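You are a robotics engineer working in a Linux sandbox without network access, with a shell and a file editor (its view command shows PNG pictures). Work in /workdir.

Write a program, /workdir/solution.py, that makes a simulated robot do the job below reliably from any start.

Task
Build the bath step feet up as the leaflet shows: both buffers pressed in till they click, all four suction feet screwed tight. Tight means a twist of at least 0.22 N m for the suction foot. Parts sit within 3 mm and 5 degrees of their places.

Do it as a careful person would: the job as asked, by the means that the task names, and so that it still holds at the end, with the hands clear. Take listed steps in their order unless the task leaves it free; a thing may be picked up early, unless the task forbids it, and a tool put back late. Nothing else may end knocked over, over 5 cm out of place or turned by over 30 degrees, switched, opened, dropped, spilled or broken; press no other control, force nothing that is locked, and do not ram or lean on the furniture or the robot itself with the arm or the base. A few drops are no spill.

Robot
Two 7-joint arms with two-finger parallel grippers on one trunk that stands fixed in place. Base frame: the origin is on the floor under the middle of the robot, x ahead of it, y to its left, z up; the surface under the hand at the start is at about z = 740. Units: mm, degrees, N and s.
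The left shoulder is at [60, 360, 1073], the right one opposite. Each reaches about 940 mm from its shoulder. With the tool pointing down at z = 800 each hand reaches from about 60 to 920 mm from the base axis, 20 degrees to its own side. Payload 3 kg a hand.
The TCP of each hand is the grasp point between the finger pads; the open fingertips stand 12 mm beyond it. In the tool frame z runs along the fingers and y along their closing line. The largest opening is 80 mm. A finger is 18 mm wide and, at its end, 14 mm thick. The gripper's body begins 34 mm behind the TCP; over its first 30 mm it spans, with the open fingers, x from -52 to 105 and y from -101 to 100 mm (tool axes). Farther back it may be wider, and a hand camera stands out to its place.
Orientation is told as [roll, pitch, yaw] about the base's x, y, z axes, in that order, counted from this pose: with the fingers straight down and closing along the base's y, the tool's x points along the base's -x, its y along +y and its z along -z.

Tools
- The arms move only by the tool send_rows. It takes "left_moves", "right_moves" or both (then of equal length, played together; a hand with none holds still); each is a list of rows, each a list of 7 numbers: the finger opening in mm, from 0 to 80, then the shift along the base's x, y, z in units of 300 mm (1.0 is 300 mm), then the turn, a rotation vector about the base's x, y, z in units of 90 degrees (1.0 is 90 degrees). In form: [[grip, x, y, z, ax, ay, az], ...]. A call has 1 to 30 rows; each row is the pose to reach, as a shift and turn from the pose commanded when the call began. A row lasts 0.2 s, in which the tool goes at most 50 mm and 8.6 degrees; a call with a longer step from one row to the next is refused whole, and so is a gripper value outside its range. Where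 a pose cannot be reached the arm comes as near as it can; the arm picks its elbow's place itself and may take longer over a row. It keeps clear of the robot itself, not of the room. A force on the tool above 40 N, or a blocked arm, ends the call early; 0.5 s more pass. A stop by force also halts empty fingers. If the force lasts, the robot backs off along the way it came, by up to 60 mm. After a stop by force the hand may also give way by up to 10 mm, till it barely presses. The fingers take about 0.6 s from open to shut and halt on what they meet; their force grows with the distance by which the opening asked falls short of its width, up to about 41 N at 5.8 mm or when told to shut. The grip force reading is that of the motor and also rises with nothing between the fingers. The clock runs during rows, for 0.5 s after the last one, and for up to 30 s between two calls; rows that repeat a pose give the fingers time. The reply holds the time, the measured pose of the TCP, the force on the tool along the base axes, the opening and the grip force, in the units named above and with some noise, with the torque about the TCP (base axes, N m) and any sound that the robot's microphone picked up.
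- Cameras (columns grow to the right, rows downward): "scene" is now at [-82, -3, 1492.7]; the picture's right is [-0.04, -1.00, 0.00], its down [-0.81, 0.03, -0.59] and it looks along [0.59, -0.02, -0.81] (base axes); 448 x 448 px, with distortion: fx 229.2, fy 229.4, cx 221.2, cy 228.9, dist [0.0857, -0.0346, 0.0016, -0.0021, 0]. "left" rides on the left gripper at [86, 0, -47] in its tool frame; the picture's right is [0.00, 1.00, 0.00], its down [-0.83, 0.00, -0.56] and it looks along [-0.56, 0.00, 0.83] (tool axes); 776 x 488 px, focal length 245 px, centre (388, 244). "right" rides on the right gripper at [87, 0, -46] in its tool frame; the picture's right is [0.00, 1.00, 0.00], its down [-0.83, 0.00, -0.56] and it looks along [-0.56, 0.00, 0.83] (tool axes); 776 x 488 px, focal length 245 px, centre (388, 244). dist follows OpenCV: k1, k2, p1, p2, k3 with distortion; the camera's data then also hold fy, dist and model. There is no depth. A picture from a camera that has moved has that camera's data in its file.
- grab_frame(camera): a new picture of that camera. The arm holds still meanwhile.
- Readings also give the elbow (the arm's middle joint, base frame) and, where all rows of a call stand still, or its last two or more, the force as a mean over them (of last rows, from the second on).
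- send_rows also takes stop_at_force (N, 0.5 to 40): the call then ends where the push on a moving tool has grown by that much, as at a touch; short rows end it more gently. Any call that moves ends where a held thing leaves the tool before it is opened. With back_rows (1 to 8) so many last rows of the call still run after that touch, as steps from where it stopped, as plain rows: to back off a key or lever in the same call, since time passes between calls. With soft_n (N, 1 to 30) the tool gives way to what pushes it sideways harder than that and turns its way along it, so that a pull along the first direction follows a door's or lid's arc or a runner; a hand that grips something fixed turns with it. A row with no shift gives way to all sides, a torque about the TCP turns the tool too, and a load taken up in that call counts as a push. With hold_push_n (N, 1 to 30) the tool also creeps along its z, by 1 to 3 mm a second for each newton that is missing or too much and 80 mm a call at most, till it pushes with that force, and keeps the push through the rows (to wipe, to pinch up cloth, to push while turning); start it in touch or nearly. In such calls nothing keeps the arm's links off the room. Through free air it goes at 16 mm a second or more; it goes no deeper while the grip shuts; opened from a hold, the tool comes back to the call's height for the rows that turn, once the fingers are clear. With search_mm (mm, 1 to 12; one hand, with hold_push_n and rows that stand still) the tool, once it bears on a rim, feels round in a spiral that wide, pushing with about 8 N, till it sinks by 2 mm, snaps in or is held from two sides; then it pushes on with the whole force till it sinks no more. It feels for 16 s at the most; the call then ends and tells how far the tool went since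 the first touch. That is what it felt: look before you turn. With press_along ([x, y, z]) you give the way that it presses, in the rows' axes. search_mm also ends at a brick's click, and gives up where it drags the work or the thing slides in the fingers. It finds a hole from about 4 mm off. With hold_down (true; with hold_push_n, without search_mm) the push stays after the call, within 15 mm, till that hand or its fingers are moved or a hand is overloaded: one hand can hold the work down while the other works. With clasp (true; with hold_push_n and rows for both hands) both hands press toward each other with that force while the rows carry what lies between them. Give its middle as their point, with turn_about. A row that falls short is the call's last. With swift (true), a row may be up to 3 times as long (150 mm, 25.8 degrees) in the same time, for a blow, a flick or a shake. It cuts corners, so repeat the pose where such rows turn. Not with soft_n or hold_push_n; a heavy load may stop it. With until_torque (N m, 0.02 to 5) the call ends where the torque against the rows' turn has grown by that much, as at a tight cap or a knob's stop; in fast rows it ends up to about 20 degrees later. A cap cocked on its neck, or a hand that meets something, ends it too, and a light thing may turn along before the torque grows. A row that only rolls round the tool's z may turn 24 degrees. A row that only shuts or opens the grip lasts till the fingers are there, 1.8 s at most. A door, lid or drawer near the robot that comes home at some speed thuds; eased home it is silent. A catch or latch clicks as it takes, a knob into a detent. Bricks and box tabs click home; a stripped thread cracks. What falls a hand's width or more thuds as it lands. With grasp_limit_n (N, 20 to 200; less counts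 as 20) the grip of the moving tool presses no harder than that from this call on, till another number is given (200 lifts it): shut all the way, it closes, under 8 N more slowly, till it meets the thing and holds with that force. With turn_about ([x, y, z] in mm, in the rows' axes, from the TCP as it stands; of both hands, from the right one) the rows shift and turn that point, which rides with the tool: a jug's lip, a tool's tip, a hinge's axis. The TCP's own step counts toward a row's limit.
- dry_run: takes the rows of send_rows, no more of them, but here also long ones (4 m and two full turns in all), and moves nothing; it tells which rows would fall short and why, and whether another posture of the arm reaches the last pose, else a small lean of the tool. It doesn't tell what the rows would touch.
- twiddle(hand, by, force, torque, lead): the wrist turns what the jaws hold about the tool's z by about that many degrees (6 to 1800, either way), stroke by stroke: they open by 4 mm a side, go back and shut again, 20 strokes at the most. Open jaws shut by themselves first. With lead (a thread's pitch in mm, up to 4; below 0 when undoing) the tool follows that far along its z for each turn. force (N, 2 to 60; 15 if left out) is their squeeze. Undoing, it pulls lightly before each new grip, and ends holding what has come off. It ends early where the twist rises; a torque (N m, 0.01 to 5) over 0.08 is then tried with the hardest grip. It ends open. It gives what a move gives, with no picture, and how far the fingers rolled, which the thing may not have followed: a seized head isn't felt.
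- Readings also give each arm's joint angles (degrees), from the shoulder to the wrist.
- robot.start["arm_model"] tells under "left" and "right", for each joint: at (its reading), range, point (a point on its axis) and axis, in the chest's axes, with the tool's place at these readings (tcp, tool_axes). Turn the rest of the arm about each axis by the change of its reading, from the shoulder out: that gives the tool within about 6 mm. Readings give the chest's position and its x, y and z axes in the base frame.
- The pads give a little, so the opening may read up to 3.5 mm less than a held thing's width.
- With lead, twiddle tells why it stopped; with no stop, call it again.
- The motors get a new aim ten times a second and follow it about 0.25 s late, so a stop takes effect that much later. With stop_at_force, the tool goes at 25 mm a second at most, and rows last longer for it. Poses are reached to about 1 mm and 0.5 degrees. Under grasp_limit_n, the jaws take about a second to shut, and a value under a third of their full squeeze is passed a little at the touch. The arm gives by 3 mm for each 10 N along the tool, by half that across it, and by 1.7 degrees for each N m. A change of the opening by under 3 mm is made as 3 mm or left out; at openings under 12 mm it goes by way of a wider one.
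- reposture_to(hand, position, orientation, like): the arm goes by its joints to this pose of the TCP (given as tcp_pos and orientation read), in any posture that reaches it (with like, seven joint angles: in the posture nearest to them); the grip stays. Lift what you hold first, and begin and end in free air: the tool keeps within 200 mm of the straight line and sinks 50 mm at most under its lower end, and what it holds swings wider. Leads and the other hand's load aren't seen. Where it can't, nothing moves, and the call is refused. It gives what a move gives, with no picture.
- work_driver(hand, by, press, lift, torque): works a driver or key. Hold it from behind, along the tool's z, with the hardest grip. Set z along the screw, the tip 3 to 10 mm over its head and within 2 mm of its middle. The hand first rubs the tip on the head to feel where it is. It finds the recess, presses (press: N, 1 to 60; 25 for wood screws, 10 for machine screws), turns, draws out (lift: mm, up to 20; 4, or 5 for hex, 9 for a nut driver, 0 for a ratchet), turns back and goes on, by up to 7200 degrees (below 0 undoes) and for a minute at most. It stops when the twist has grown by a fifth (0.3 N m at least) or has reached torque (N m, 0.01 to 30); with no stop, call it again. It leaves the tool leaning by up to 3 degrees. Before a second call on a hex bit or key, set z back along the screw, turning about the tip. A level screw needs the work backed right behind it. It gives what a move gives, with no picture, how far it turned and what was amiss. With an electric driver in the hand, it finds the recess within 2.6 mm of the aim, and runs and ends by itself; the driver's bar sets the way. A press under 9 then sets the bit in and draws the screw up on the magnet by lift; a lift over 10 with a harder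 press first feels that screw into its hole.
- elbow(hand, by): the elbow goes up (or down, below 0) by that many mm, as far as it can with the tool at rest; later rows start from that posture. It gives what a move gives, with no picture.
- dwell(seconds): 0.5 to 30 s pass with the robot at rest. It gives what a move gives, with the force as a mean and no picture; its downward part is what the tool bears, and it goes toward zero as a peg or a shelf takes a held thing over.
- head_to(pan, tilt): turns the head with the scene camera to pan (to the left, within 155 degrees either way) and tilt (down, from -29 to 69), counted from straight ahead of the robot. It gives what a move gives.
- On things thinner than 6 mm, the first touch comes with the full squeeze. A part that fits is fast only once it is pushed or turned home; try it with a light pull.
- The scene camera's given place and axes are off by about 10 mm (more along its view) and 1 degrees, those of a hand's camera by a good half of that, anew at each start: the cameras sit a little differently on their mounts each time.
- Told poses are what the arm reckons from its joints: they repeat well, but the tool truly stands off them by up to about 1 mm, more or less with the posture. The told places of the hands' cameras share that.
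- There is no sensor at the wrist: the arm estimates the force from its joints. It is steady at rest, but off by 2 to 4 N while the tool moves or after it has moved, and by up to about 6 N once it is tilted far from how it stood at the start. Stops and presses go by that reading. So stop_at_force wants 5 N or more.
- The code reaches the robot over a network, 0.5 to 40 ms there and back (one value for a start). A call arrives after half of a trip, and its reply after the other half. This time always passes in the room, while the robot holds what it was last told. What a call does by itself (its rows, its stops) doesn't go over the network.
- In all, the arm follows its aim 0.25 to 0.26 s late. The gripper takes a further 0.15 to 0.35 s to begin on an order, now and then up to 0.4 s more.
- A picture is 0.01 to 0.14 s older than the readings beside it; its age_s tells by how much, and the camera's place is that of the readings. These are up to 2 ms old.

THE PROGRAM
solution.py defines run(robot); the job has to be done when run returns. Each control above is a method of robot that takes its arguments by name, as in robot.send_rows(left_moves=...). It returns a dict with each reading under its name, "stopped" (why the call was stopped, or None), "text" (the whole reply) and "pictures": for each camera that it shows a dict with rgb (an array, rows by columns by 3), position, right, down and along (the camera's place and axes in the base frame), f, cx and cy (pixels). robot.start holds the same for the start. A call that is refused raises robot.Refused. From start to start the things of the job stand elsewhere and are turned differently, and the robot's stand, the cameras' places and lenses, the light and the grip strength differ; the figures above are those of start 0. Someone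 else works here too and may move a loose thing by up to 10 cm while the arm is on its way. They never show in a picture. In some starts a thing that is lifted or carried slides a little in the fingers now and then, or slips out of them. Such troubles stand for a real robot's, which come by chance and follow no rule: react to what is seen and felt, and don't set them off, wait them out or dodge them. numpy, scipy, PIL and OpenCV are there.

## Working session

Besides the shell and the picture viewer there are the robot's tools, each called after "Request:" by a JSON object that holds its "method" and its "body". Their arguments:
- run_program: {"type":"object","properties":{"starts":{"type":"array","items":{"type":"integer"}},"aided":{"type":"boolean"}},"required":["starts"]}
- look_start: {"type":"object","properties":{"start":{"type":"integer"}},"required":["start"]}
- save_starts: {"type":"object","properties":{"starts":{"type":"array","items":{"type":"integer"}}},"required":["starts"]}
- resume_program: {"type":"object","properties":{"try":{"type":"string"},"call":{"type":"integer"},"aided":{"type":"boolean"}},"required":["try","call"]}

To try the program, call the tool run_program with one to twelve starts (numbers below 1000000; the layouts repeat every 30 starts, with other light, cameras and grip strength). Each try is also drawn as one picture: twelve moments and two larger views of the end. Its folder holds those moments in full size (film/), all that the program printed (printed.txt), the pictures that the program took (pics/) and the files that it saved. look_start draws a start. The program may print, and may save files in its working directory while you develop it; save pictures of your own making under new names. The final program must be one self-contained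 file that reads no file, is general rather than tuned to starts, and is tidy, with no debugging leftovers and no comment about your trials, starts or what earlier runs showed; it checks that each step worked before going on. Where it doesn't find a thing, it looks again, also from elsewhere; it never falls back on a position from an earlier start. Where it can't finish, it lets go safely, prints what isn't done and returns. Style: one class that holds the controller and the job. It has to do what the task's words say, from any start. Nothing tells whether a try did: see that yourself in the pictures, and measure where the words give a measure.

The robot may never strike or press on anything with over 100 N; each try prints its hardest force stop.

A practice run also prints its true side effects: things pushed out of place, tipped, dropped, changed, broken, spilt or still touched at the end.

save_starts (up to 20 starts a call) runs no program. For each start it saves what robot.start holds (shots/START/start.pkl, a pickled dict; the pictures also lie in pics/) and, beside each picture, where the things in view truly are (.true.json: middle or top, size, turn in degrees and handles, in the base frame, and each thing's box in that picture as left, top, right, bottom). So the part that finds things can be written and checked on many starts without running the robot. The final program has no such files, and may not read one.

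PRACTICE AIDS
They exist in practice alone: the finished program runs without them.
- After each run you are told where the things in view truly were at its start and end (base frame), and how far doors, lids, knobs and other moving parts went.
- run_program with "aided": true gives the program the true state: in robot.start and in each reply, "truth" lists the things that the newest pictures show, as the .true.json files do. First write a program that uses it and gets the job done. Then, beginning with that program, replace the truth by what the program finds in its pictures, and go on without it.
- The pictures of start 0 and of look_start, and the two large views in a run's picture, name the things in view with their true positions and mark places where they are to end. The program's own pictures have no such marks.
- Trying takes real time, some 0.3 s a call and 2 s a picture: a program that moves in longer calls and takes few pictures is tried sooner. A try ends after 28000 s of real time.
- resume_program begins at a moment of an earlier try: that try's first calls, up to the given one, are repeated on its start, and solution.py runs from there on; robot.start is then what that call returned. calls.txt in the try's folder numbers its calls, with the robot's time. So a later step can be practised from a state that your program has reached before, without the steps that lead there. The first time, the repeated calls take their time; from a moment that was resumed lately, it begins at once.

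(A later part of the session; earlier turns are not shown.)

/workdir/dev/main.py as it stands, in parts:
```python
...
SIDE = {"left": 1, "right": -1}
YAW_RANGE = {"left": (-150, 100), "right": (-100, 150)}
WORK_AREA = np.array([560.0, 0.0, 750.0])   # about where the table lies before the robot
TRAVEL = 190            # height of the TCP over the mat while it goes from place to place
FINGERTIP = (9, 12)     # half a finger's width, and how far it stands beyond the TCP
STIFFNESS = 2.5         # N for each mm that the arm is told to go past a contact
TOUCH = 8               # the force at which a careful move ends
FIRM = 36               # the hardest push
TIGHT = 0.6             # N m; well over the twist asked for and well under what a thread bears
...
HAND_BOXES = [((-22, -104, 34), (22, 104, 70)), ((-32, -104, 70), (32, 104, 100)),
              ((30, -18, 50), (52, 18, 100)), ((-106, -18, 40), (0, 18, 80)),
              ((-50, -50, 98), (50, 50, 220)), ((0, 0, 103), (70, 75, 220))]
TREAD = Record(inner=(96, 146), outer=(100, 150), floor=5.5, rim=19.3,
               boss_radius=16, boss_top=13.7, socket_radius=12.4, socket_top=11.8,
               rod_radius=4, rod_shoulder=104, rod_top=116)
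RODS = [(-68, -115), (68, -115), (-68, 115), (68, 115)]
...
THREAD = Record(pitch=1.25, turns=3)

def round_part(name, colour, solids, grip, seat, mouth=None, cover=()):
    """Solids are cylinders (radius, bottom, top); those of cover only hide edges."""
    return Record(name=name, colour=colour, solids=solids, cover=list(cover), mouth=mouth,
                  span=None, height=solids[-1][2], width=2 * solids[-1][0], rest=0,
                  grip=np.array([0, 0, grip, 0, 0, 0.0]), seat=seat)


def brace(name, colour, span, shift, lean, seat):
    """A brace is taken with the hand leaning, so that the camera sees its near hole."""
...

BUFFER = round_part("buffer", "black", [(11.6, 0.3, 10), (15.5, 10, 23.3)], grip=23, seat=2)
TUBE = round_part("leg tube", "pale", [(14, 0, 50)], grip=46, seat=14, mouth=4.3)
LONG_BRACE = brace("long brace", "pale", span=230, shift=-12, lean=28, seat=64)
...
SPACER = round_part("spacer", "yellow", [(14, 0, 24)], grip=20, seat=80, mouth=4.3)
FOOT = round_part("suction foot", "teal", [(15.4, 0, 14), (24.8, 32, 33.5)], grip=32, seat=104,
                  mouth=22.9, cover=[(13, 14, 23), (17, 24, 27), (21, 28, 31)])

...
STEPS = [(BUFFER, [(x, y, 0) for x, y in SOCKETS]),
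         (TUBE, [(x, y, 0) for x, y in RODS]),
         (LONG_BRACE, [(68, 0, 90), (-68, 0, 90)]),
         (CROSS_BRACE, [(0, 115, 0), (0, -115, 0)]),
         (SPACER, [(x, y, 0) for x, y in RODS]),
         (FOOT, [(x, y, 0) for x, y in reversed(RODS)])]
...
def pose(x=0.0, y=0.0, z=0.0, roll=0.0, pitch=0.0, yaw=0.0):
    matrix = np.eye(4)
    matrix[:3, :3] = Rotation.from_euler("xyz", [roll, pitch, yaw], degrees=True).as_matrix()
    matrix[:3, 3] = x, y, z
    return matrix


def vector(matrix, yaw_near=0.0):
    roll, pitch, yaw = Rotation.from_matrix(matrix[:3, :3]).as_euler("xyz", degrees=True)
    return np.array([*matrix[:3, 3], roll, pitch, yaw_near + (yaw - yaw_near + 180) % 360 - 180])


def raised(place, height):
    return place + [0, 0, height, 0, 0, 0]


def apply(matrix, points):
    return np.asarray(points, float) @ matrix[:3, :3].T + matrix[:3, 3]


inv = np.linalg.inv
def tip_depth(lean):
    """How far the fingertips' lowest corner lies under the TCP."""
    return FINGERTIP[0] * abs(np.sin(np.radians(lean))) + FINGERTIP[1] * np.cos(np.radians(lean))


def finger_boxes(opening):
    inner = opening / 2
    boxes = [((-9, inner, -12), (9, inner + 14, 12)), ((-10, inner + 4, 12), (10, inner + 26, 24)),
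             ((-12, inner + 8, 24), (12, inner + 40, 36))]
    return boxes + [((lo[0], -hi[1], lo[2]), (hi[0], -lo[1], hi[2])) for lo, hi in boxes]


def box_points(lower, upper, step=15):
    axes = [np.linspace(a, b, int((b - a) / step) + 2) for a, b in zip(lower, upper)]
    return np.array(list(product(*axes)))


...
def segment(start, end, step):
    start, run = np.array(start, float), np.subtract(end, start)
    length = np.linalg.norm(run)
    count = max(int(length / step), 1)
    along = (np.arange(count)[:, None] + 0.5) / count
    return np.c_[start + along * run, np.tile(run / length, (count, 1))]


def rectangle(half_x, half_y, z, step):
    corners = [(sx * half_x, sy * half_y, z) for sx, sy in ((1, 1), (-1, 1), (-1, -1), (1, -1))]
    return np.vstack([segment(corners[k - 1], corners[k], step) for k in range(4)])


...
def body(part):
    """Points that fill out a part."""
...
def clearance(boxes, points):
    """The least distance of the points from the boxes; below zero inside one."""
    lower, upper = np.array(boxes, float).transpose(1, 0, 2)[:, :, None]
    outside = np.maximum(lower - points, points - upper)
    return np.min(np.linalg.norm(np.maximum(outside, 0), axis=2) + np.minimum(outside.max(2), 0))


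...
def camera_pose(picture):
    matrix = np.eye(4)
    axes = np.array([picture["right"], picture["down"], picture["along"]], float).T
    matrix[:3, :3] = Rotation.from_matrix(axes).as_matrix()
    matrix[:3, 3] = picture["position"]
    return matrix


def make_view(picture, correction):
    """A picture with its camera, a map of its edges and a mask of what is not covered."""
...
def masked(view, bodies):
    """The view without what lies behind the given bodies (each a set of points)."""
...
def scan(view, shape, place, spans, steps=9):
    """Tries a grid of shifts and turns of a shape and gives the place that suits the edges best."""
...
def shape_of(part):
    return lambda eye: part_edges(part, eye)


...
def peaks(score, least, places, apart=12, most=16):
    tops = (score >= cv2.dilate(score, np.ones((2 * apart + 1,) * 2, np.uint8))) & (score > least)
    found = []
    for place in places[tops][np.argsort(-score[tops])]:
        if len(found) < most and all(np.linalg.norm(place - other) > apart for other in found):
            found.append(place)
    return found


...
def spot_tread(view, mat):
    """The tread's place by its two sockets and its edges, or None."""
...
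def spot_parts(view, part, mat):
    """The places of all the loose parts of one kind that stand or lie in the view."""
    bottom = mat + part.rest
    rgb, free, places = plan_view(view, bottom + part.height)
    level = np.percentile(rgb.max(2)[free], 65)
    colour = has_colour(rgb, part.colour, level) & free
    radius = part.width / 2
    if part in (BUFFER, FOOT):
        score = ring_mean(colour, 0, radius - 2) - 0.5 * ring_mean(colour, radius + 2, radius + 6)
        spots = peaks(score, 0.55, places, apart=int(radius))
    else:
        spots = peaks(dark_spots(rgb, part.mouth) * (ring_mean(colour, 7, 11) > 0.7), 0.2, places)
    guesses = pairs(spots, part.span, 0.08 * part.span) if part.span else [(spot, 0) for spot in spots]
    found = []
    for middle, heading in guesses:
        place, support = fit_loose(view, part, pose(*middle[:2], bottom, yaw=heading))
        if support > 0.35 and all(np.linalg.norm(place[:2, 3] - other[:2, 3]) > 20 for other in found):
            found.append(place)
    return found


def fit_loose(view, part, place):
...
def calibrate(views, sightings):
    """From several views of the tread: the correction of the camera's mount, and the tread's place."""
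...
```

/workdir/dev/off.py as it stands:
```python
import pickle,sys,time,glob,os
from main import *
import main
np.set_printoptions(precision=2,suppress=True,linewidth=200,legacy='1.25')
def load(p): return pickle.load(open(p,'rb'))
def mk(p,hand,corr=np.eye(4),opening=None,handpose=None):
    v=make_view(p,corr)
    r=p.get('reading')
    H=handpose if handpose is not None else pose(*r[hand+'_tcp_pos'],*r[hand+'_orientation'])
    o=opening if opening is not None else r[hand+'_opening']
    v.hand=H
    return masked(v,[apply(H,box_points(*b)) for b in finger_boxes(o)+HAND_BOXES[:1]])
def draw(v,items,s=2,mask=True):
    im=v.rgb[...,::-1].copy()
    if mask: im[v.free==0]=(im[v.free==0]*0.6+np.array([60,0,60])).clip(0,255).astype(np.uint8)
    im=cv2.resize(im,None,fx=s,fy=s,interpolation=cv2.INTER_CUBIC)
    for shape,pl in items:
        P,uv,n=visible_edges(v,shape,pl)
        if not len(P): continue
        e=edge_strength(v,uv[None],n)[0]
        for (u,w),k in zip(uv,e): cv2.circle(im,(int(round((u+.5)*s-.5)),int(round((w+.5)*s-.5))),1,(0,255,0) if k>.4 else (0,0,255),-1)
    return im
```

```bash
cd /workdir/dev; df -h /workdir | tail -1; python - <<'E'
s=open('main.py').read()
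s=s.replace('WORK_AREA = np.array([560.0, 0.0, 750.0])   # about where the table lies before the robot\n','TABLE = 740             # about the height of the table\n')
s=s.replace('''def round_part(name, colour, solids, grip, seat, mouth=None, cover=()):
    """Solids are cylinders (radius, bottom, top); those of cover only hide edges."""
    return Record(name=name, colour=colour, solids=solids, cover=list(cover), mouth=mouth,
                  span=None, height=solids[-1][2], width=2 * solids[-1][0], rest=0,
                  grip=np.array([0, 0, grip, 0, 0, 0.0]), seat=seat)
''','''def round_part(name, colour, solids, grip, seat, proud=0, mouth=None, cover=()):
    """Solids are cylinders (radius, bottom, top); those of cover only hide edges. Seat is the
    height of the part's place, and proud how far over it the part stays till it is forced home."""
    return Record(name=name, colour=colour, solids=solids, cover=list(cover), mouth=mouth,
                  span=None, height=solids[-1][2], width=2 * solids[-1][0], rest=0,
                  grip=np.array([0, 0, grip, 0, 0, 0.0]), seat=seat, proud=proud)
''')
s=s.replace("0.0]), seat=seat)\n\n\nBUFFER","0.0]), seat=seat, proud=0)\n\n\nBUFFER")
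s=s.replace("grip=23, seat=2)","grip=24, seat=2.5, proud=1)").replace("grip=46, seat=14, mouth=4.3","grip=46, seat=14, proud=89, mouth=4.3")
s=s.replace("""seat=104,
                  mouth=22.9""","""seat=104,
                  proud=3.75, mouth=22.9""")
s+='''

# -------------------------------------------------------------------------------- the job

class StepBuilder:
    """Drives the two arms and builds the step. Setbacks are raised as RuntimeError."""

    def __init__(self, robot):
        self.robot = robot
        self.reading = dict(robot.start)
        self.clicked = False
        self.built = []     # (part, its place in the tread's frame)
        self.arms = [self.new_arm(name) for name in ("right", "left")]

    def new_arm(self, name):
        aim = np.array([*self.reading[f"{name}_tcp_pos"], *self.reading[f"{name}_orientation"]])
        mount = inv(pose(*aim)) @ camera_pose(self.reading["pictures"][name])
        return Record(name=name, side=SIDE[name], aim=aim, opening=80.0, mount=mount,
                      correction=np.eye(4), tread=None, loose=[], parked=False,
                      held=None, in_hand=None, taken_from=None)

    # The arms

    def measured(self, arm):
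        now = pose(*self.reading[f"{arm.name}_tcp_pos"], *self.reading[f"{arm.name}_orientation"])
        return vector(now, arm.aim[5])

    def push_force(self, arm):
        return self.reading[f"{arm.name}_ft_force"][2]

    def move(self, arm, *targets, opening=None, pace=45, spin=8, rest=0, **options):
        """Goes through the targets at so many mm and degrees a row. False if it was stopped."""
        arm.opening = arm.opening if opening is None else min(opening, 80)
        path = [arm.aim]
        for target in targets:
            gap = target - path[-1]
            count = np.ceil(max(np.linalg.norm(gap[:3]) / pace, np.linalg.norm(gap[3:]) / spin))
            path += list(np.linspace(path[-1], target, int(count) + 1)[1:])
        path = (path[1:] or path) + path[-1:] * rest
        for first in range(0, len(path), 30):
            rows = [self.row(arm, place) for place in path[first:first + 30]]
            reply = self.robot.send_rows(**{f"{arm.name}_moves": rows}, **options)
            self.reading.update(reply)
            self.clicked |= any(line.startswith("heard") and ("snap" in line or "click" in line)
                                for line in reply["text"].splitlines())
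            if reply["stopped"]:
                arm.aim = self.measured(arm)
                if arm.held and "left the tool" in reply["stopped"]:
                    part, arm.held = arm.held, None
                    raise RuntimeError(f"the {part.name} slipped out of the fingers")
                return False
            arm.aim = path[first:first + 30][-1]
        return True

    @staticmethod
    def row(arm, place):
        turn = Rotation.from_matrix((pose(*place) @ inv(pose(*arm.aim)))[:3, :3])
        values = [arm.opening, *(place - arm.aim)[:3] / 300, *turn.as_rotvec(degrees=True) / 90]
        return [float(value) for value in values]

    def go(self, arm, *targets, **options):
        """A move through free air, which has to arrive."""
        arrived = self.move(arm, *targets, **options)
        if not arrived or np.linalg.norm((self.measured(arm) - arm.aim)[:3]) > 6:
            arm.aim = self.measured(arm)
            raise RuntimeError(f"the {arm.name} hand did not get to where it was sent")

    def travel(self, arm, target, opening=None):
        """Up, across over the rods, and down; the other arm gets out of the way first."""
        for other in self.arms:
            if other is not arm and not other.parked:
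                self.park(other)
        arm.parked = False
        self.fly(arm, target, opening)

    def fly(self, arm, target, opening=None):
        level = (TABLE + 10 if arm.tread is None else arm.tread[2, 3]) + TRAVEL
        gap = target - arm.aim
        near = np.linalg.norm(gap[:2]) < 10 and np.linalg.norm(gap[3:]) < 5
        over = [raised(place, max(level - place[2], 0)) for place in (arm.aim, target) if not near]
        self.go(arm, *over, target, opening=opening, rest=1)

    def park(self, arm):
        treads = [other.tread for other in self.arms if other.tread is not None]
        middle = treads[0][1, 3] if treads else 0
        self.fly(arm, np.array([520, middle + arm.side * 480, TABLE + 270, 0, 0, 0]), opening=80)
        arm.parked = True

    def feel_down(self, arm, z, pace=4):
        """Lowers the hand to that height or till it touches. Tells how far over z it ended."""
        self.move(arm, raised(arm.aim, z - self.measured(arm)[2]), pace=pace, stop_at_force=TOUCH)
        return self.measured(arm)[2] - z

    def press(self, arm, lowest, done=lambda: False):
        """Pushes down by steps till the push is firm, the TCP is that low or it is done."""
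        unloaded = self.push_force(arm)
        for _ in range(40):
            spare = FIRM - (self.push_force(arm) - unloaded)
            left = self.measured(arm)[2] - lowest
            if spare < 2 or left < 1 or done():
                break
            step = min(spare / STIFFNESS, left, 9)
            if not self.move(arm, raised(arm.aim, -max(step, 1)), pace=4, rest=2):
                break
        reached = self.measured(arm)[2]
        self.move(arm, raised(arm.aim, reached - arm.aim[2]), pace=8)
        return reached

    def creep_to(self, arm, goal, heights):
        """Comes down on the goal by stages, each of which takes out what the last one left."""
        self.go(arm, raised(goal, heights[0]), pace=10)
        for last, height in zip(heights, heights[1:]):
            error = raised(goal, last) - self.measured(arm)
            self.go(arm, raised(arm.aim + error, height - last), pace=5)

    # Looking

    def look(self, arm):
        picture = self.robot.grab_frame(camera=arm.name)["pictures"][arm.name]
        view = make_view(picture, arm.correction)
        view.hand = view.told @ inv(arm.mount)
        boxes = finger_boxes(self.reading[f"{arm.name}_opening"]) + HAND_BOXES[:1]
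        return masked(view, [apply(view.hand, box_points(*box)) for box in boxes])

    def built_bodies(self, arm):
        return [apply(arm.tread @ place, body(part)) for part, place in self.built]

    def find_tread(self, arm):
        middle = np.mean([self.robot.start[f"{name}_tcp_pos"] for name in SIDE], 0)
        for dy, dx in product((0, -170, 170, -340, 340), (-30, 90, -130)):
            self.travel(arm, np.array([middle[0] + dx, middle[1] + dy, TABLE + 240, 0, 0, 0]))
            place = spot_tread(self.look(arm), TABLE + 10)
            if place is not None:
                return place
        raise RuntimeError("the tread is nowhere to be seen")

    def calibrate_arm(self, arm, tread):
        """Looks at the tread from several sides, to learn how the camera truly sits."""
        views, sightings = [], []
        for offset in ((0, 0, 185, 0, 0, -80), (30, 0, 200, 0, 32, 0), (0, 0, 185, 0, 0, 80),
                       (-60, 0, 200, 0, -15, 0), (20, 30, 210, 0, 20, -50), (20, -30, 210, 0, 20, 50)):
            self.travel(arm, np.r_[tread[:3, 3], 0, 0, 0] + offset)
            view = self.look(arm)
            place = spot_tread(view, tread[2, 3])
            if place is not None:
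                turned = abs(vector(inv(tread) @ place)[5]) > 90
                views.append(view)
                sightings.append(place @ pose(yaw=180 * turned))
            if len(views) == 4:
                arm.correction, arm.tread = calibrate(views, sightings)
                return
        raise RuntimeError(f"the {arm.name} camera does not show the tread well enough")

    def track_tread(self, arm, view):
        """Measures the tread anew, for it has some play in its jig."""
        held = [apply(view.hand @ arm.in_hand, body(arm.held))] if arm.held else []
        view = masked(view, self.built_bodies(arm) + held)
        guess = scan(view, tread_edges, arm.tread, (3, 3, 0, 0, 0, 1), steps=7)
        place, support = max((fit(view, tread_edges, arm.tread, (1, 1, 0.1, 0, 0, 0.4), start)
                              for start in (arm.tread, guess)), key=lambda result: result[1])
        if support < 0.25:
            raise RuntimeError("the tread is not where it was")
        arm.tread = pose(*place[:2, 3], arm.tread[2, 3], yaw=vector(place)[5])
        return place

    def track_held(self, arm, view):
        """Measures how the part sits in the fingers, where it may have slid or tipped."""
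        shape = shape_of(arm.held)
        pads = pose(*inv(arm.in_hand)[:3, 3])

        def shape_about_pads(eye):
            edges = shape(eye + pads[:3, 3])
            return np.c_[edges[:, :3] - pads[:3, 3], edges[:, 3:]]

        before = view.hand @ arm.in_hand @ pads
        place, support = fit(view, shape_about_pads, before, (1, 1, 0.5, 0.3, 0.7, 0.1))
        guess = scan(view, shape_about_pads, before, (8, 0, 8, 0, 12, 0), steps=17)
        slid, slid_support = fit(view, shape_about_pads, guess, (2, 1, 2, 0.3, 3, 0.1))
        if slid_support > support + 0.08:
            place, support = slid, slid_support
        if support < 0.25:
            raise RuntimeError(f"the {arm.held.name} does not sit right in the fingers")
        arm.in_hand = inv(view.hand) @ place @ inv(pads)

    def survey(self, arm, dx, dy):
        """Looks over the table from beside the tread and notes the loose parts there."""
        x, y, mat = arm.tread[:3, 3]
        self.travel(arm, np.array([x + dx, y + arm.side * dy, mat + 235, 0, 0, 0]), opening=80)
        view = masked(self.look(arm), self.built_bodies(arm))
        wanted = [part for part, places in STEPS
                  if sum(done is part for done, _ in self.built) < len(places)]
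        arm.loose = [(part, place) for part in wanted for place in spot_parts(view, part, mat)]

    def find(self, part):
        """The arm that is to take a part of this kind, and that part's place."""
        arms = sorted(self.arms, key=lambda arm: not any(seen is part for seen, _ in arm.loose))
        for (dx, dy), arm in product(((-30, 290), (-90, 380), (40, 180), (-60, 20)), arms):
            self.survey(arm, dx, dy)
            places = [place for seen, place in arm.loose
                      if seen is part and arm.side * (place[1, 3] - arm.tread[1, 3]) > -160]
            if places:
                return arm, min(places, key=lambda place: self.plan_grasp(arm, part, place)[0])
        raise RuntimeError(f"no {part.name} is to be seen")

    # Taking a part

    def obstacles(self, arm, leave_out=None):
        """Sets of points that the hand must keep clear of."""
        fixed = [segment((*rod, TREAD.floor), (*rod, TREAD.rod_top + 4), 8)[:, :3] for rod in RODS]
        fixed += [rectangle(*TREAD.outer, TREAD.rim, 8)[:, :3]]
        x, y, mat = arm.tread[:3, 3]
        leaflet = box_points((x + 230, y - 220, mat), (x + 235, y + 260, mat + 120), step=20)
        loose = [apply(place, body(part)) for part, place in arm.loose
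                 if leave_out is None or np.linalg.norm(place[:2, 3] - leave_out[:2, 3]) > 15]
        return [apply(arm.tread, points) for points in fixed] + [leaflet] + loose + self.built_bodies(arm)

    def plan_grasp(self, arm, part, place):
        """The hand's pose for holding a part at that place, turned to have most room; and its cost."""
        obstacles = self.obstacles(arm, leave_out=place)
        boxes = HAND_BOXES + finger_boxes(part.width + 18)
        plans = []
        for turn in (0, 180) if part.span else range(0, 360, 15):
            grasp = vector(place @ pose(yaw=turn) @ pose(*part.grip))
            grasp[2] = max(grasp[2], arm.tread[2, 3] + tip_depth(grasp[4]) + 2)
            low, high = YAW_RANGE[arm.name]
            if low <= grasp[5] <= high:
                to_hand = inv(pose(*grasp))
                crowding = sum(max(20 - clearance(boxes, apply(to_hand, points)), 0) ** 2
                               for points in obstacles)
                plans.append((crowding + 0.3 * abs(grasp[5]), grasp))
        return min(plans, key=lambda plan: plan[0])

    def take(self, part):
        """Finds a part of this kind and grips it. Gives the arm that holds it."""
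        arm, place = self.find(part)
        grasp = self.plan_grasp(arm, part, place)[1]
        to_grasp = inv(place) @ pose(*grasp)
        self.travel(arm, raised(grasp, 50), opening=part.width + 18)
        place = self.confirm(arm, self.look(arm), part, place, within=8)
        grasp = vector(place @ to_grasp, grasp[5])
        self.go(arm, raised(grasp, 35))
        if self.feel_down(arm, grasp[2], pace=5) > 5:
            raise RuntimeError(f"something is in the way of the fingers at the {part.name}")
        view = self.look(arm)
        place = self.confirm(arm, view, part, place, within=4)
        self.move(arm, opening=0)
        if abs(self.reading[f"{arm.name}_opening"] - (part.width - 1.5)) > 3.5:
            raise RuntimeError(f"the fingers did not close on the {part.name}")
        x, _, z, _, pitch, _ = vector(inv(view.hand) @ place @ pose(yaw=vector(to_grasp)[5]))
        arm.held, arm.in_hand, arm.taken_from = part, pose(x, 0, z, 0, pitch, 0), grasp
        return arm

    def confirm(self, arm, view, part, place, within):
        """The part's place from close by, if it is still there."""
        found, support = fit_loose(masked(view, self.built_bodies(arm)), part, place)
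        if support < 0.3 or np.linalg.norm((found - place)[:2, 3]) > within:
            raise RuntimeError(f"the {part.name} is no longer where it was")
        return found

    def let_go(self, arm):
        """Sets down what the hand holds where it came from, opens and rises."""
        if arm.held:
            self.fly(arm, raised(arm.taken_from, 30))
            self.feel_down(arm, arm.taken_from[2] - 8, pace=3)
        self.release(arm)

    def release(self, arm):
        arm.held = None
        self.move(arm, opening=max(arm.opening, self.reading[f"{arm.name}_opening"] + 16))
        self.move(arm, raised(arm.aim, max(arm.tread[2, 3] + TRAVEL - arm.aim[2], 0)))

    # Putting it in its place

    def line_up(self, arm, seat, height):
        """Holds the part at that height over its seat. Gives the hand's pose with the part seated."""
        goal = vector(arm.tread @ seat @ inv(arm.in_hand))
        for _ in range(3):
            self.travel(arm, raised(goal, height))
            view = self.look(arm)
            self.track_held(arm, view)
            seen = vector(self.track_tread(arm, view) @ seat @ inv(arm.in_hand), goal[5])
            last, goal = goal, seen + self.measured(arm) - vector(view.hand, goal[5])
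            if np.abs(goal - last).max() < 3:
                break
        return goal

    def jiggle(self, arm):
        """With a light push, feels round for the hole where the part has caught."""
        middle = raised(arm.aim, -2.5)
        swing = 0.7 if arm.held.span else 0
        circles = [middle + k / 24 * np.array([1.8 * np.cos(k * 0.8), 1.8 * np.sin(k * 0.8), 0,
                                               0, 0, swing * np.sin(k * 1.3)]) for k in range(25)]
        self.move(arm, *circles, middle)

    def put_on(self, arm, part, seat):
        """Slides the held part onto its rods or into its socket, as far as it goes without force."""
        entry = (TREAD.socket_top if part is BUFFER else TREAD.rod_top) - part.seat
        for _ in range(3):
            goal = self.line_up(arm, seat, entry + 18)
            self.creep_to(arm, goal, entry + np.array([12, 7, 3]))
            for _ in range(4):
                if self.feel_down(arm, goal[2] + part.proud - 3, pace=3) < 5.5:
                    return goal
                self.jiggle(arm)
        raise RuntimeError(f"the {part.name} does not go on")

    def place(self, part, x, y, yaw):
        """Takes a part and puts it on. Gives the arm, still gripping, and the seat."""
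        for attempts_left in reversed(range(8)):
            try:
                arm = self.take(part)
                seat = pose(x, y, part.seat, yaw=yaw)
                grasp = self.plan_grasp(arm, part, arm.tread @ seat)[1]
                seat = pose(x, y, part.seat, yaw=vector(inv(arm.tread) @ pose(*grasp))[5])
                return arm, seat, self.put_on(arm, part, seat)
            except RuntimeError as setback:
                if not attempts_left:
                    raise
                print(f"Trying again: {setback}.")
                for arm in self.arms:
                    if not arm.parked:
                        self.let_go(arm)

    def click_home(self, arm, goal):
        """Presses a buffer with the shut fingertips till it clicks."""
        arm.held = None
        self.move(arm, opening=BUFFER.width + 16)
        touch = raised(goal, BUFFER.height + BUFFER.proud + FINGERTIP[1] + arm.in_hand[2, 3])
        for dx in (0, 3, -3):
            if self.clicked:
                break
            self.go(arm, raised(arm.aim, touch[2] + 8 - arm.aim[2]))
            self.go(arm, raised(touch, 8) + [dx, 0, 0, 0, 0, 0], opening=0, rest=4)
            self.feel_down(arm, touch[2] - 4, pace=3)
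            self.press(arm, touch[2] - 8, done=lambda: self.clicked)
        if not self.clicked:
            raise RuntimeError("a buffer did not click")

    def push_home(self, arm, seat, goal):
        """Pushes a tube down its rod: in the grip till the palm nears the rod, then from above
        with the hand leaning and the fingertips astride the rod."""
        x, y, mat = arm.tread[:3, 3]
        self.press(arm, mat + TREAD.rod_top - HAND_BOXES[0][0][2] + 12)
        arm.held = None
        self.move(arm, opening=TUBE.width + 16)
        lean = 40
        home = vector(arm.tread @ pose(*seat[:2, 3], TUBE.seat + TUBE.height + tip_depth(lean),
                                       pitch=lean, yaw=90 * arm.side))
        top = self.measured(arm)[2] + arm.in_hand[2, 3] + TUBE.height
        clear = mat + TREAD.rod_top + 35
        self.go(arm, raised(arm.aim, clear - arm.aim[2]))
        self.go(arm, raised(home, clear - home[2]), opening=14)
        self.feel_down(arm, top + tip_depth(lean) - 2, pace=5)
        if self.press(arm, home[2] - 6) > home[2] + 4:
            raise RuntimeError("a leg tube does not go all the way down")

    def screw_tight(self, arm, goal):
        """Turns a foot down clockwise, half a turn a stroke, till two tries running meet its stop."""
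        arm.held = None
        full, turned, stops = 360 * THREAD.turns, 0, 0
        while stops < 2:
            if turned > 1.5 * full:
                raise RuntimeError("a suction foot does not get tight")
            start = arm.aim[5]
            sunk = THREAD.pitch * min(turned, full) / 360
            middle = np.r_[arm.aim[:2], goal[2] + FOOT.proud - sunk - 2, arm.aim[3:]]
            end = middle + [0, 0, -THREAD.pitch * (start + 90) / 360, 0, 0, -90 - start]
            spin = 23 if 90 < turned + start + 90 < full - 120 else 6 if stops else 8
            free = self.move(arm, middle, end, spin=spin, until_torque=TIGHT)
            stroke = start - self.measured(arm)[5]
            turned += stroke
            stops = 0 if free else stops + 1 if stroke < 20 else 1
            self.move(arm, opening=FOOT.width + 14)
            if stops < 2:
                self.go(arm, np.r_[goal[:2], end[2] + 2, 0, 0, 90 if free else arm.aim[5] + 10], spin=23)
                self.move(arm, opening=0)
        if turned < full - 360:
            raise RuntimeError("a suction foot is stuck before it is down")

    def mount(self, part, x, y, yaw):
        self.clicked = False
        arm, seat, goal = self.place(part, x, y, yaw)
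        if part is BUFFER:
            self.click_home(arm, goal)
        elif part is TUBE:
            self.push_home(arm, seat, goal)
        elif part is FOOT:
            self.screw_tight(arm, goal)
        self.release(arm)
        self.built.append((part, seat))

    def run(self):
        jobs = [(part, place) for part, places in STEPS for place in places]
        try:
            tread = self.find_tread(self.arms[0])
            for arm in self.arms:
                self.calibrate_arm(arm, tread)
                self.survey(arm, -30, 290)
            for part, place in jobs:
                self.mount(part, *place)
        except (RuntimeError, self.robot.Refused) as failure:
            print(f"Stopped: {failure}. Not done:", ", ".join(part.name for part, _ in jobs[len(self.built):]))
        for arm in self.arms:
            if not arm.parked:
                self.let_go(arm)
                self.park(arm)


def run(robot):
    StepBuilder(robot).run()
'''
open('main.py','w').write(s)
E
cat > hooks.py <<'E'


# ---- development hooks (not part of the final program)
import pickle, sys, time, traceback
np.set_printoptions(precision=2, suppress=True, linewidth=220, legacy='1.25')
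STATES = []
def _who(n=2):
    f = sys._getframe(n); names = []
    while f and len(names) < 2:
        if f.f_code.co_name not in ('move', 'go', 'fly', 'look', 'wrapped', '<lambda>', '<genexpr>', '<listcomp>', 'send_rows', 'grab_frame'): names.append(f.f_code.co_name)
        f = f.f_back
    return '<'.join(names)
class Spy:
    def __init__(s, robot): s.r = robot; s.start = robot.start; s.Refused = robot.Refused; s.n = 0; s.pics = 0; s.truth = None
    def __getattr__(s, k): return getattr(s.r, k)
    def send_rows(s, **kw):
        r = s.r.send_rows(**kw); s.n += 1
        h = 'left' if 'left_moves' in kw else 'right'
        extra = [l.split('; the commanded')[0] for l in r['text'].split('\n') if "joints allow" not in l and not l.startswith(("stops so far", "clock", 'left_', 'right_', 'chest', 'head pan'))]
        extra = [e.replace('the force on the tool changed by as much as was asked', 'touch') for e in extra if e]
        print(f"  #{s.n} t{r['clock']} {_who()} {h[0]} {r[h+'_tcp_pos']} {r[h+'_orientation']} F{r[h+'_ft_force']} T{r[h+'_wrist_torque']} o{r[h+'_opening']}".replace(', ', ' '), *extra)
        return r
    def grab_frame(s, camera):
        r = s.r.grab_frame(camera=camera); s.n += 1; s.pics += 1
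        s.truth = r.get('truth')
        b = s.b; arm = [a for a in b.arms if a.name == camera][0]
        nm = lambda p: p.name if p else None
        STATES.append(dict(n=s.n, who=_who(), arm={**vars(arm), 'held': nm(arm.held), 'loose': [(nm(p), q) for p, q in arm.loose]}, built=[(nm(p), q) for p, q in b.built],
                           reading={k: v for k, v in b.reading.items() if k not in ('pictures', 'arm_model', 'truth')}, truth=s.truth,
                           pic={k: v for k, v in r['pictures'][camera].items() if k != 'rgb'}))
        print(f"  #{s.n} PIC {s.pics} {_who()}")
        return r
_fit = fit
FITS = []
def fit(*a, **k):
    r = _fit(*a, **k); FITS.append(r[1]); return r
def _wrap(name, after):
    inner = getattr(StepBuilder, name)
    def wrapped(self, *a, **k):
        FITS.clear(); t = time.process_time()
        try: r = inner(self, *a, **k)
        except RuntimeError: print('*', name, 'FAILED', np.round(FITS[-4:], 2)); raise
        print('*', name, after(self, r, *a), f'cpu{time.process_time()-t:.1f}')
        return r
    setattr(StepBuilder, name, wrapped)
def _truth(s, part, p):
    c = [t for t in s.robot.truth or [] if t['name'] == part.name]
    if not c: return ''
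    t = min(c, key=lambda t: np.linalg.norm(np.array(t['centre']) - p)); return f"TRUE {t['centre']} yaw{t['yaw']} tilt{t['tilt']}"
_wrap('calibrate_arm', lambda s, r, arm, *a: (arm.name, vector(arm.correction), vector(arm.tread)))
_wrap('track_tread', lambda s, r, arm, v: (vector(r), np.round(FITS, 2)))
_wrap('track_held', lambda s, r, arm, v: (arm.held.name, vector(arm.in_hand), np.round(FITS, 2), apply(v.hand @ arm.in_hand, [0, 0, arm.held.height / 2]), _truth(s, arm.held, v.hand[:3, 3])))
_wrap('confirm', lambda s, r, arm, v, part, *a: (part.name, vector(r), np.round(FITS, 2), _truth(s, part, r[:3, 3])))
_wrap('survey', lambda s, r, arm, *a: ' '.join(f"{p.name[:4]}({q[0,3]:.0f},{q[1,3]:.0f})" for p, q in arm.loose))
_wrap('take', lambda s, r, part: (part.name, vector(r.in_hand)))
_wrap('put_on', lambda s, r, arm, part, seat: (part.name, r, 'over seat', round(s.measured(arm)[2] - r[2], 1)))
_wrap('mount', lambda s, r, part, *a: f"=========== {part.name} {a} t={s.reading['clock']}")
def run(robot):
    spy = Spy(robot); spy.b = StepBuilder(spy)
    try: spy.b.run()
    except Exception: traceback.print_exc(file=sys.stdout)
    finally: pickle.dump(STATES, open('states.pkl', 'wb'))
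    print('BUILT', len(spy.b.built), 'clock', spy.b.reading['clock'])
E
cat > build.sh <<'E'
cd /workdir/dev; cat main.py hooks.py "$@" > ../solution.py; python -c "import ast;ast.parse(open('/workdir/solution.py').read())"
E
cat > t3.py <<'E'
from off import *
d='../runs/004_start0/'
for hand,names in (('right',['r00','r02','r03','r19','r18']),('left',['l00','l02','l10'])):
    c=np.load('cal_%s.npy'%hand[0]); C=np.eye(4); C[:3,3]=c[:3]; C[:3,:3]=Rotation.from_rotvec(c[3:6],degrees=True).as_matrix()
    for n in names:
        v=mk(load(d+n+'.pkl'),hand,C); t=time.time(); items=[]; out=[]
        for part,_ in STEPS:
            for pl in spot_parts(v,part,752):
                items.append((shape_of(part),pl)); out.append(f"{part.name[:4]}({pl[0,3]:.1f},{pl[1,3]:.1f}|{fit_loose(v,part,pl)[1]:.2f})")
        print(n,round(time.time()-t,1),*out)
        if n=='l10': cv2.imwrite('/tmp/m.png',draw(v,items))
E
python t3.py
```

```text
/dev/vda        252G  1.8G   80G   3% /
r00 1.5 buff(668.2,-249.6|0.72) buff(668.1,-314.5|0.70) cros(648.9,-377.1|0.71) suct(478.5,-249.6|0.48) suct(478.5,-334.5|0.48) suct(568.4,-249.6|0.39) suct(478.5,-419.6|0.46)
r02 1.9 buff(668.0,-249.2|0.70) leg (548.3,160.4|0.57) leg (478.3,160.0|0.47) cros(649.0,-445.1|0.76) spac(698.0,160.2|0.75) spac(628.0,160.0|0.72) spac(628.1,225.3|0.72) spac(697.9,225.3|0.67) suct(478.5,-249.5|0.47) suct(568.4,-249.4|0.47) suct(478.4,-334.7|0.44) suct(478.5,-419.6|0.46)
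r03 3.0 buff(668.3,-248.9|0.64) buff(668.3,-313.9|0.58) buff(556.7,-92.5|0.38) leg (478.7,160.0|0.56) leg (478.7,225.2|0.52) leg (548.6,160.2|0.57) leg (548.6,225.0|0.50) long(593.5,287.5|0.75) cros(649.1,-378.5|0.76) cros(649.1,-445.8|0.74) spac(628.4,160.1|0.73) spac(628.3,225.1|0.73) spac(698.2,225.3|0.74) suct(478.6,-249.7|0.43) suct(568.8,-249.7|0.42) suct(478.6,-334.5|0.46)
r19 1.3 buff(668.7,-250.2|0.73) buff(668.7,-314.9|0.72) cros(649.4,-377.1|0.70) cros(649.3,-442.9|0.76) suct(569.5,-249.9|0.60)
r18 1.6 leg (549.0,225.7|0.51) leg (479.0,225.6|0.51) leg (549.3,160.9|0.75) leg (479.0,160.6|0.45) long(593.7,353.8|0.80) spac(628.8,160.3|0.69) spac(698.5,160.8|0.71) spac(628.8,225.4|0.71) spac(698.3,225.4|0.68)
l00 2.4 leg (479.9,159.1|0.62) leg (550.1,159.3|0.63) leg (550.0,224.2|0.57) leg (479.9,224.4|0.59) leg (488.2,287.1|0.38) leg (690.0,287.1|0.42) long(595.4,286.7|0.84) long(595.1,352.6|0.79) spac(630.0,224.4|0.71) spac(700.0,224.4|0.71) spac(630.5,159.6|0.76)
l02 1.8 buff(670.1,-250.6|0.37) leg (480.0,224.8|0.53) leg (549.8,224.9|0.54) leg (479.8,160.0|0.53) leg (549.9,160.0|0.54) long(594.9,353.0|0.82) spac(700.2,159.7|0.69) spac(630.2,159.6|0.72) suct(570.3,-251.2|0.51) suct(480.0,-250.7|0.40)
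l10 2.0 leg (550.2,159.5|0.49) leg (480.3,225.5|0.55) leg (550.1,224.7|0.46) leg (480.2,159.6|0.46) long(595.1,286.5|0.69) long(595.0,352.7|0.78) spac(630.3,159.7|0.71) spac(630.0,224.5|0.68) spac(699.7,159.6|0.67) spac(699.9,224.6|0.70)
```

```bash
cd /workdir/dev; python - <<'E'
s=open('main.py').read()
s=s.replace('''    found = []
    for middle, heading in guesses:
        place, support = fit_loose(view, part, pose(*middle[:2], bottom, yaw=heading))
        if support > 0.35 and all(''','''    fits = [fit_loose(view, part, pose(*middle[:2], bottom, yaw=heading)) for middle, heading in guesses]
    found = []
    for place, support in sorted(fits, key=lambda result: -result[1]):
        if support > 0.35 and all(''')
s=s.replace('"""The places of all the loose parts of one kind that stand or lie in the view."""','"""The places of the loose parts of one kind in the view, the clearest first."""')
s=s.replace("return arm, min(places, key=lambda place: self.plan_grasp(arm, part, place)[0])","return arm, places[0]")
s=s.replace("return min(plans, key=lambda plan: plan[0])","return min(plans, key=lambda plan: plan[0])[1]").replace("place)[1]\n        to_grasp","place)\n        to_grasp").replace("arm.tread @ seat)[1]","arm.tread @ seat)").replace("most room; and its cost.","most room.")
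s=s.replace("(24.8, 32, 33.5)]","(24.7, 32.6, 33.4)]")
open('main.py','w').write(s)
E
sh build.sh
```

```text
(no output)
```

Request:
{"method": "run_program", "body": {"starts": [2], "aided": true}}

```text
start 2: the program ran to its end; ended at 293 s after 155 calls; force stops 2, the hardest at 55 N; side effects: none; picture: runs/015_start2/film.png
truly, at the start (base frame, mm): leg tube middle [480.0, 160.0, 777.0], turned -90.0 degrees; spacer middle [630.0, 160.0, 764.0], turned -90.0 degrees; leg tube middle [480.0, 225.0, 777.0], turned -90.0 degrees; spacer middle [630.0, 225.0, 764.0], turned -90.0 degrees; leg tube middle [550.0, 160.0, 777.0], turned -90.0 degrees; spacer middle [700.0, 160.0, 764.0], turned -90.0 degrees; leg tube middle [550.0, 225.0, 777.0], turned -90.0 degrees; spacer middle [700.0, 225.0, 764.0], turned -90.0 degrees; long brace middle [595.0, 353.0, 766.0], turned 0.0 degrees; cross brace middle [650.0, -377.0, 766.0], turned 0.0 degrees; long brace middle [595.0, 287.0, 766.0], turned 0.0 degrees; cross brace middle [650.0, -443.0, 766.0], turned 0.0 degrees; suction foot middle [480.0, -250.0, 769.0], turned -90.0 degrees; suction foot middle [480.0, -335.0, 769.0], turned -90.0 degrees; suction foot middle [570.0, -250.0, 769.0], turned -90.0 degrees; suction foot middle [480.0, -420.0, 769.0], turned -90.0 degrees
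truly, at the end (base frame, mm): leg tube middle [480.0, 160.0, 777.0], turned -90.0 degrees; spacer middle [630.0, 160.0, 764.0], turned -90.0 degrees; leg tube middle [480.0, 225.0, 777.0], turned -90.0 degrees; spacer middle [630.0, 225.0, 764.0], turned -90.0 degrees; leg tube middle [491.0, -148.0, 893.0], turned -28.0 degrees; spacer middle [700.0, 160.0, 764.0], turned -90.0 degrees; leg tube middle [550.0, 225.0, 777.0], turned -90.0 degrees; spacer middle [700.0, 225.0, 764.0], turned -90.0 degrees; long brace middle [595.0, 353.0, 766.0], turned 0.0 degrees; cross brace middle [650.0, -377.0, 766.0], turned 0.0 degrees; long brace middle [595.0, 287.0, 766.0], turned 0.0 degrees; cross brace middle [650.0, -443.0, 766.0], turned 0.0 degrees; suction foot middle [480.0, -250.0, 769.0], turned -90.0 degrees; suction foot middle [480.0, -335.0, 769.0], turned -90.0 degrees; suction foot middle [570.0, -250.0, 769.0], turned -90.0 degrees; suction foot middle [480.0, -420.0, 769.0], turned -90.0 degrees
[491.1 -159.1 905.0] [0.6 -0.6 0.3] F[-0.8 1.3 -0.1] T[-0.18 -0.17 -0.05] o27.4 stopped in row 3 (left hand): touch
  #149 t288.2 jiggle<put_on l [491.0 -159.1 904.9] [0.6 -0.5 0.3] F[-2.5 2.9 4.2] T[-0.11 -0.13 -0.03] o27.4
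  #150 t289.1 travel<line_up l [489.0 -158.1 929.0] [0.7 -0.5 0.3] F[-0.3 2.4 -6.2] T[-0.14 -0.12 -0.28] o27.4
  #151 PIC 33 line_up<put_on
* track_held ('leg tube', array([  2.46,   0.05, -45.63,  -0.72,   0.22,  -0.  ]), array([0.49, 0.49]), array([ 491.71, -157.61,  908.21]), 'TRUE [489.0, -159.0, 909.0] yaw-30.0 tilt1') cpu0.1
* track_tread (array([563.7 , -47.39, 751.78,   0.  ,   0.  ,   1.76]), array([0.18, 0.31])) cpu0.1
  #152 t290.3 travel<line_up l [496.4 -164.4 931.4] [0.9 -0.3 1.6] F[-2.0 3.5 -7.7] T[-0.11 -0.18 -0.25] o27.4
  #153 PIC 34 line_up<put_on
* track_held ('leg tube', array([  2.28,   0.06, -45.33,  -0.99,   0.01,   0.  ]), array([0.49, 0.49]), array([ 498.66, -163.52,  910.84]), 'TRUE [497.0, -165.0, 912.0] yaw-28.0 tilt1') cpu0.1
* track_tread FAILED [0.24 0.24]
* put_on FAILED [0.24 0.24]
Trying again: the tread is not where it was.
  #154 t292.1 let_go<place l [499.8 -117.6 965.0] [-4.3 -1.3 -12.0] F[-2.7 -6.8 1.3] T[-0.57 -0.02 -0.2] o28.4 stopped in row 5 (left hand): the force on the tool passed its limit at 51 N (the readings are from after the stop)
* mount FAILED [0.24 0.24]
Stopped: the left hand did not get to where it was sent. Not done: leg tube, leg tube, leg tube, leg tube, long brace, long brace, cross brace, cross brace, spacer, spacer, spacer, spacer, suction foot, suction foot, suction foot, suction foot
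  #155 t293.0 let_go<run l [503.7 -92.0 979.7] [-5.1 -2.5 -19.3] F[-0.7 3.3 1.4] T[-0.32 -0.06 0.01] o0.0 stopped in row 3 (left hand): the force on the tool passed its limit at 55 N (the readings are from after the stop)
Traceback (most recent call last):
  File "solution.py", line 925, in run
    try: spy.b.run()
         ~~~~~~~~~^^
  File "solution.py", line 860, in run
    self.let_go(arm)
    ~~~~~~~~~~~^^^^^
  File "solution.py", line 718, in let_go
    self.fly(arm, raised(arm.taken_from, 30))
    ~~~~~~~~^^^^^^^^^^^^^^^^^^^^^^^^^^^^^^^^^
  File "solution.py", line 536, in fly
    self.go(arm, *over, target, opening=opening, rest=1)
    ~~~~~~~^^^^^^^^^^^^^^^^^^^^^^^^^^^^^^^^^^^^^^^^^^^^^
  File "solution.py", line 521, in go
    raise RuntimeError(f"the {arm.name} hand did not get to where it was sent")
RuntimeError: the left hand did not get to where it was sent
BUILT 2 clock 293.0
```

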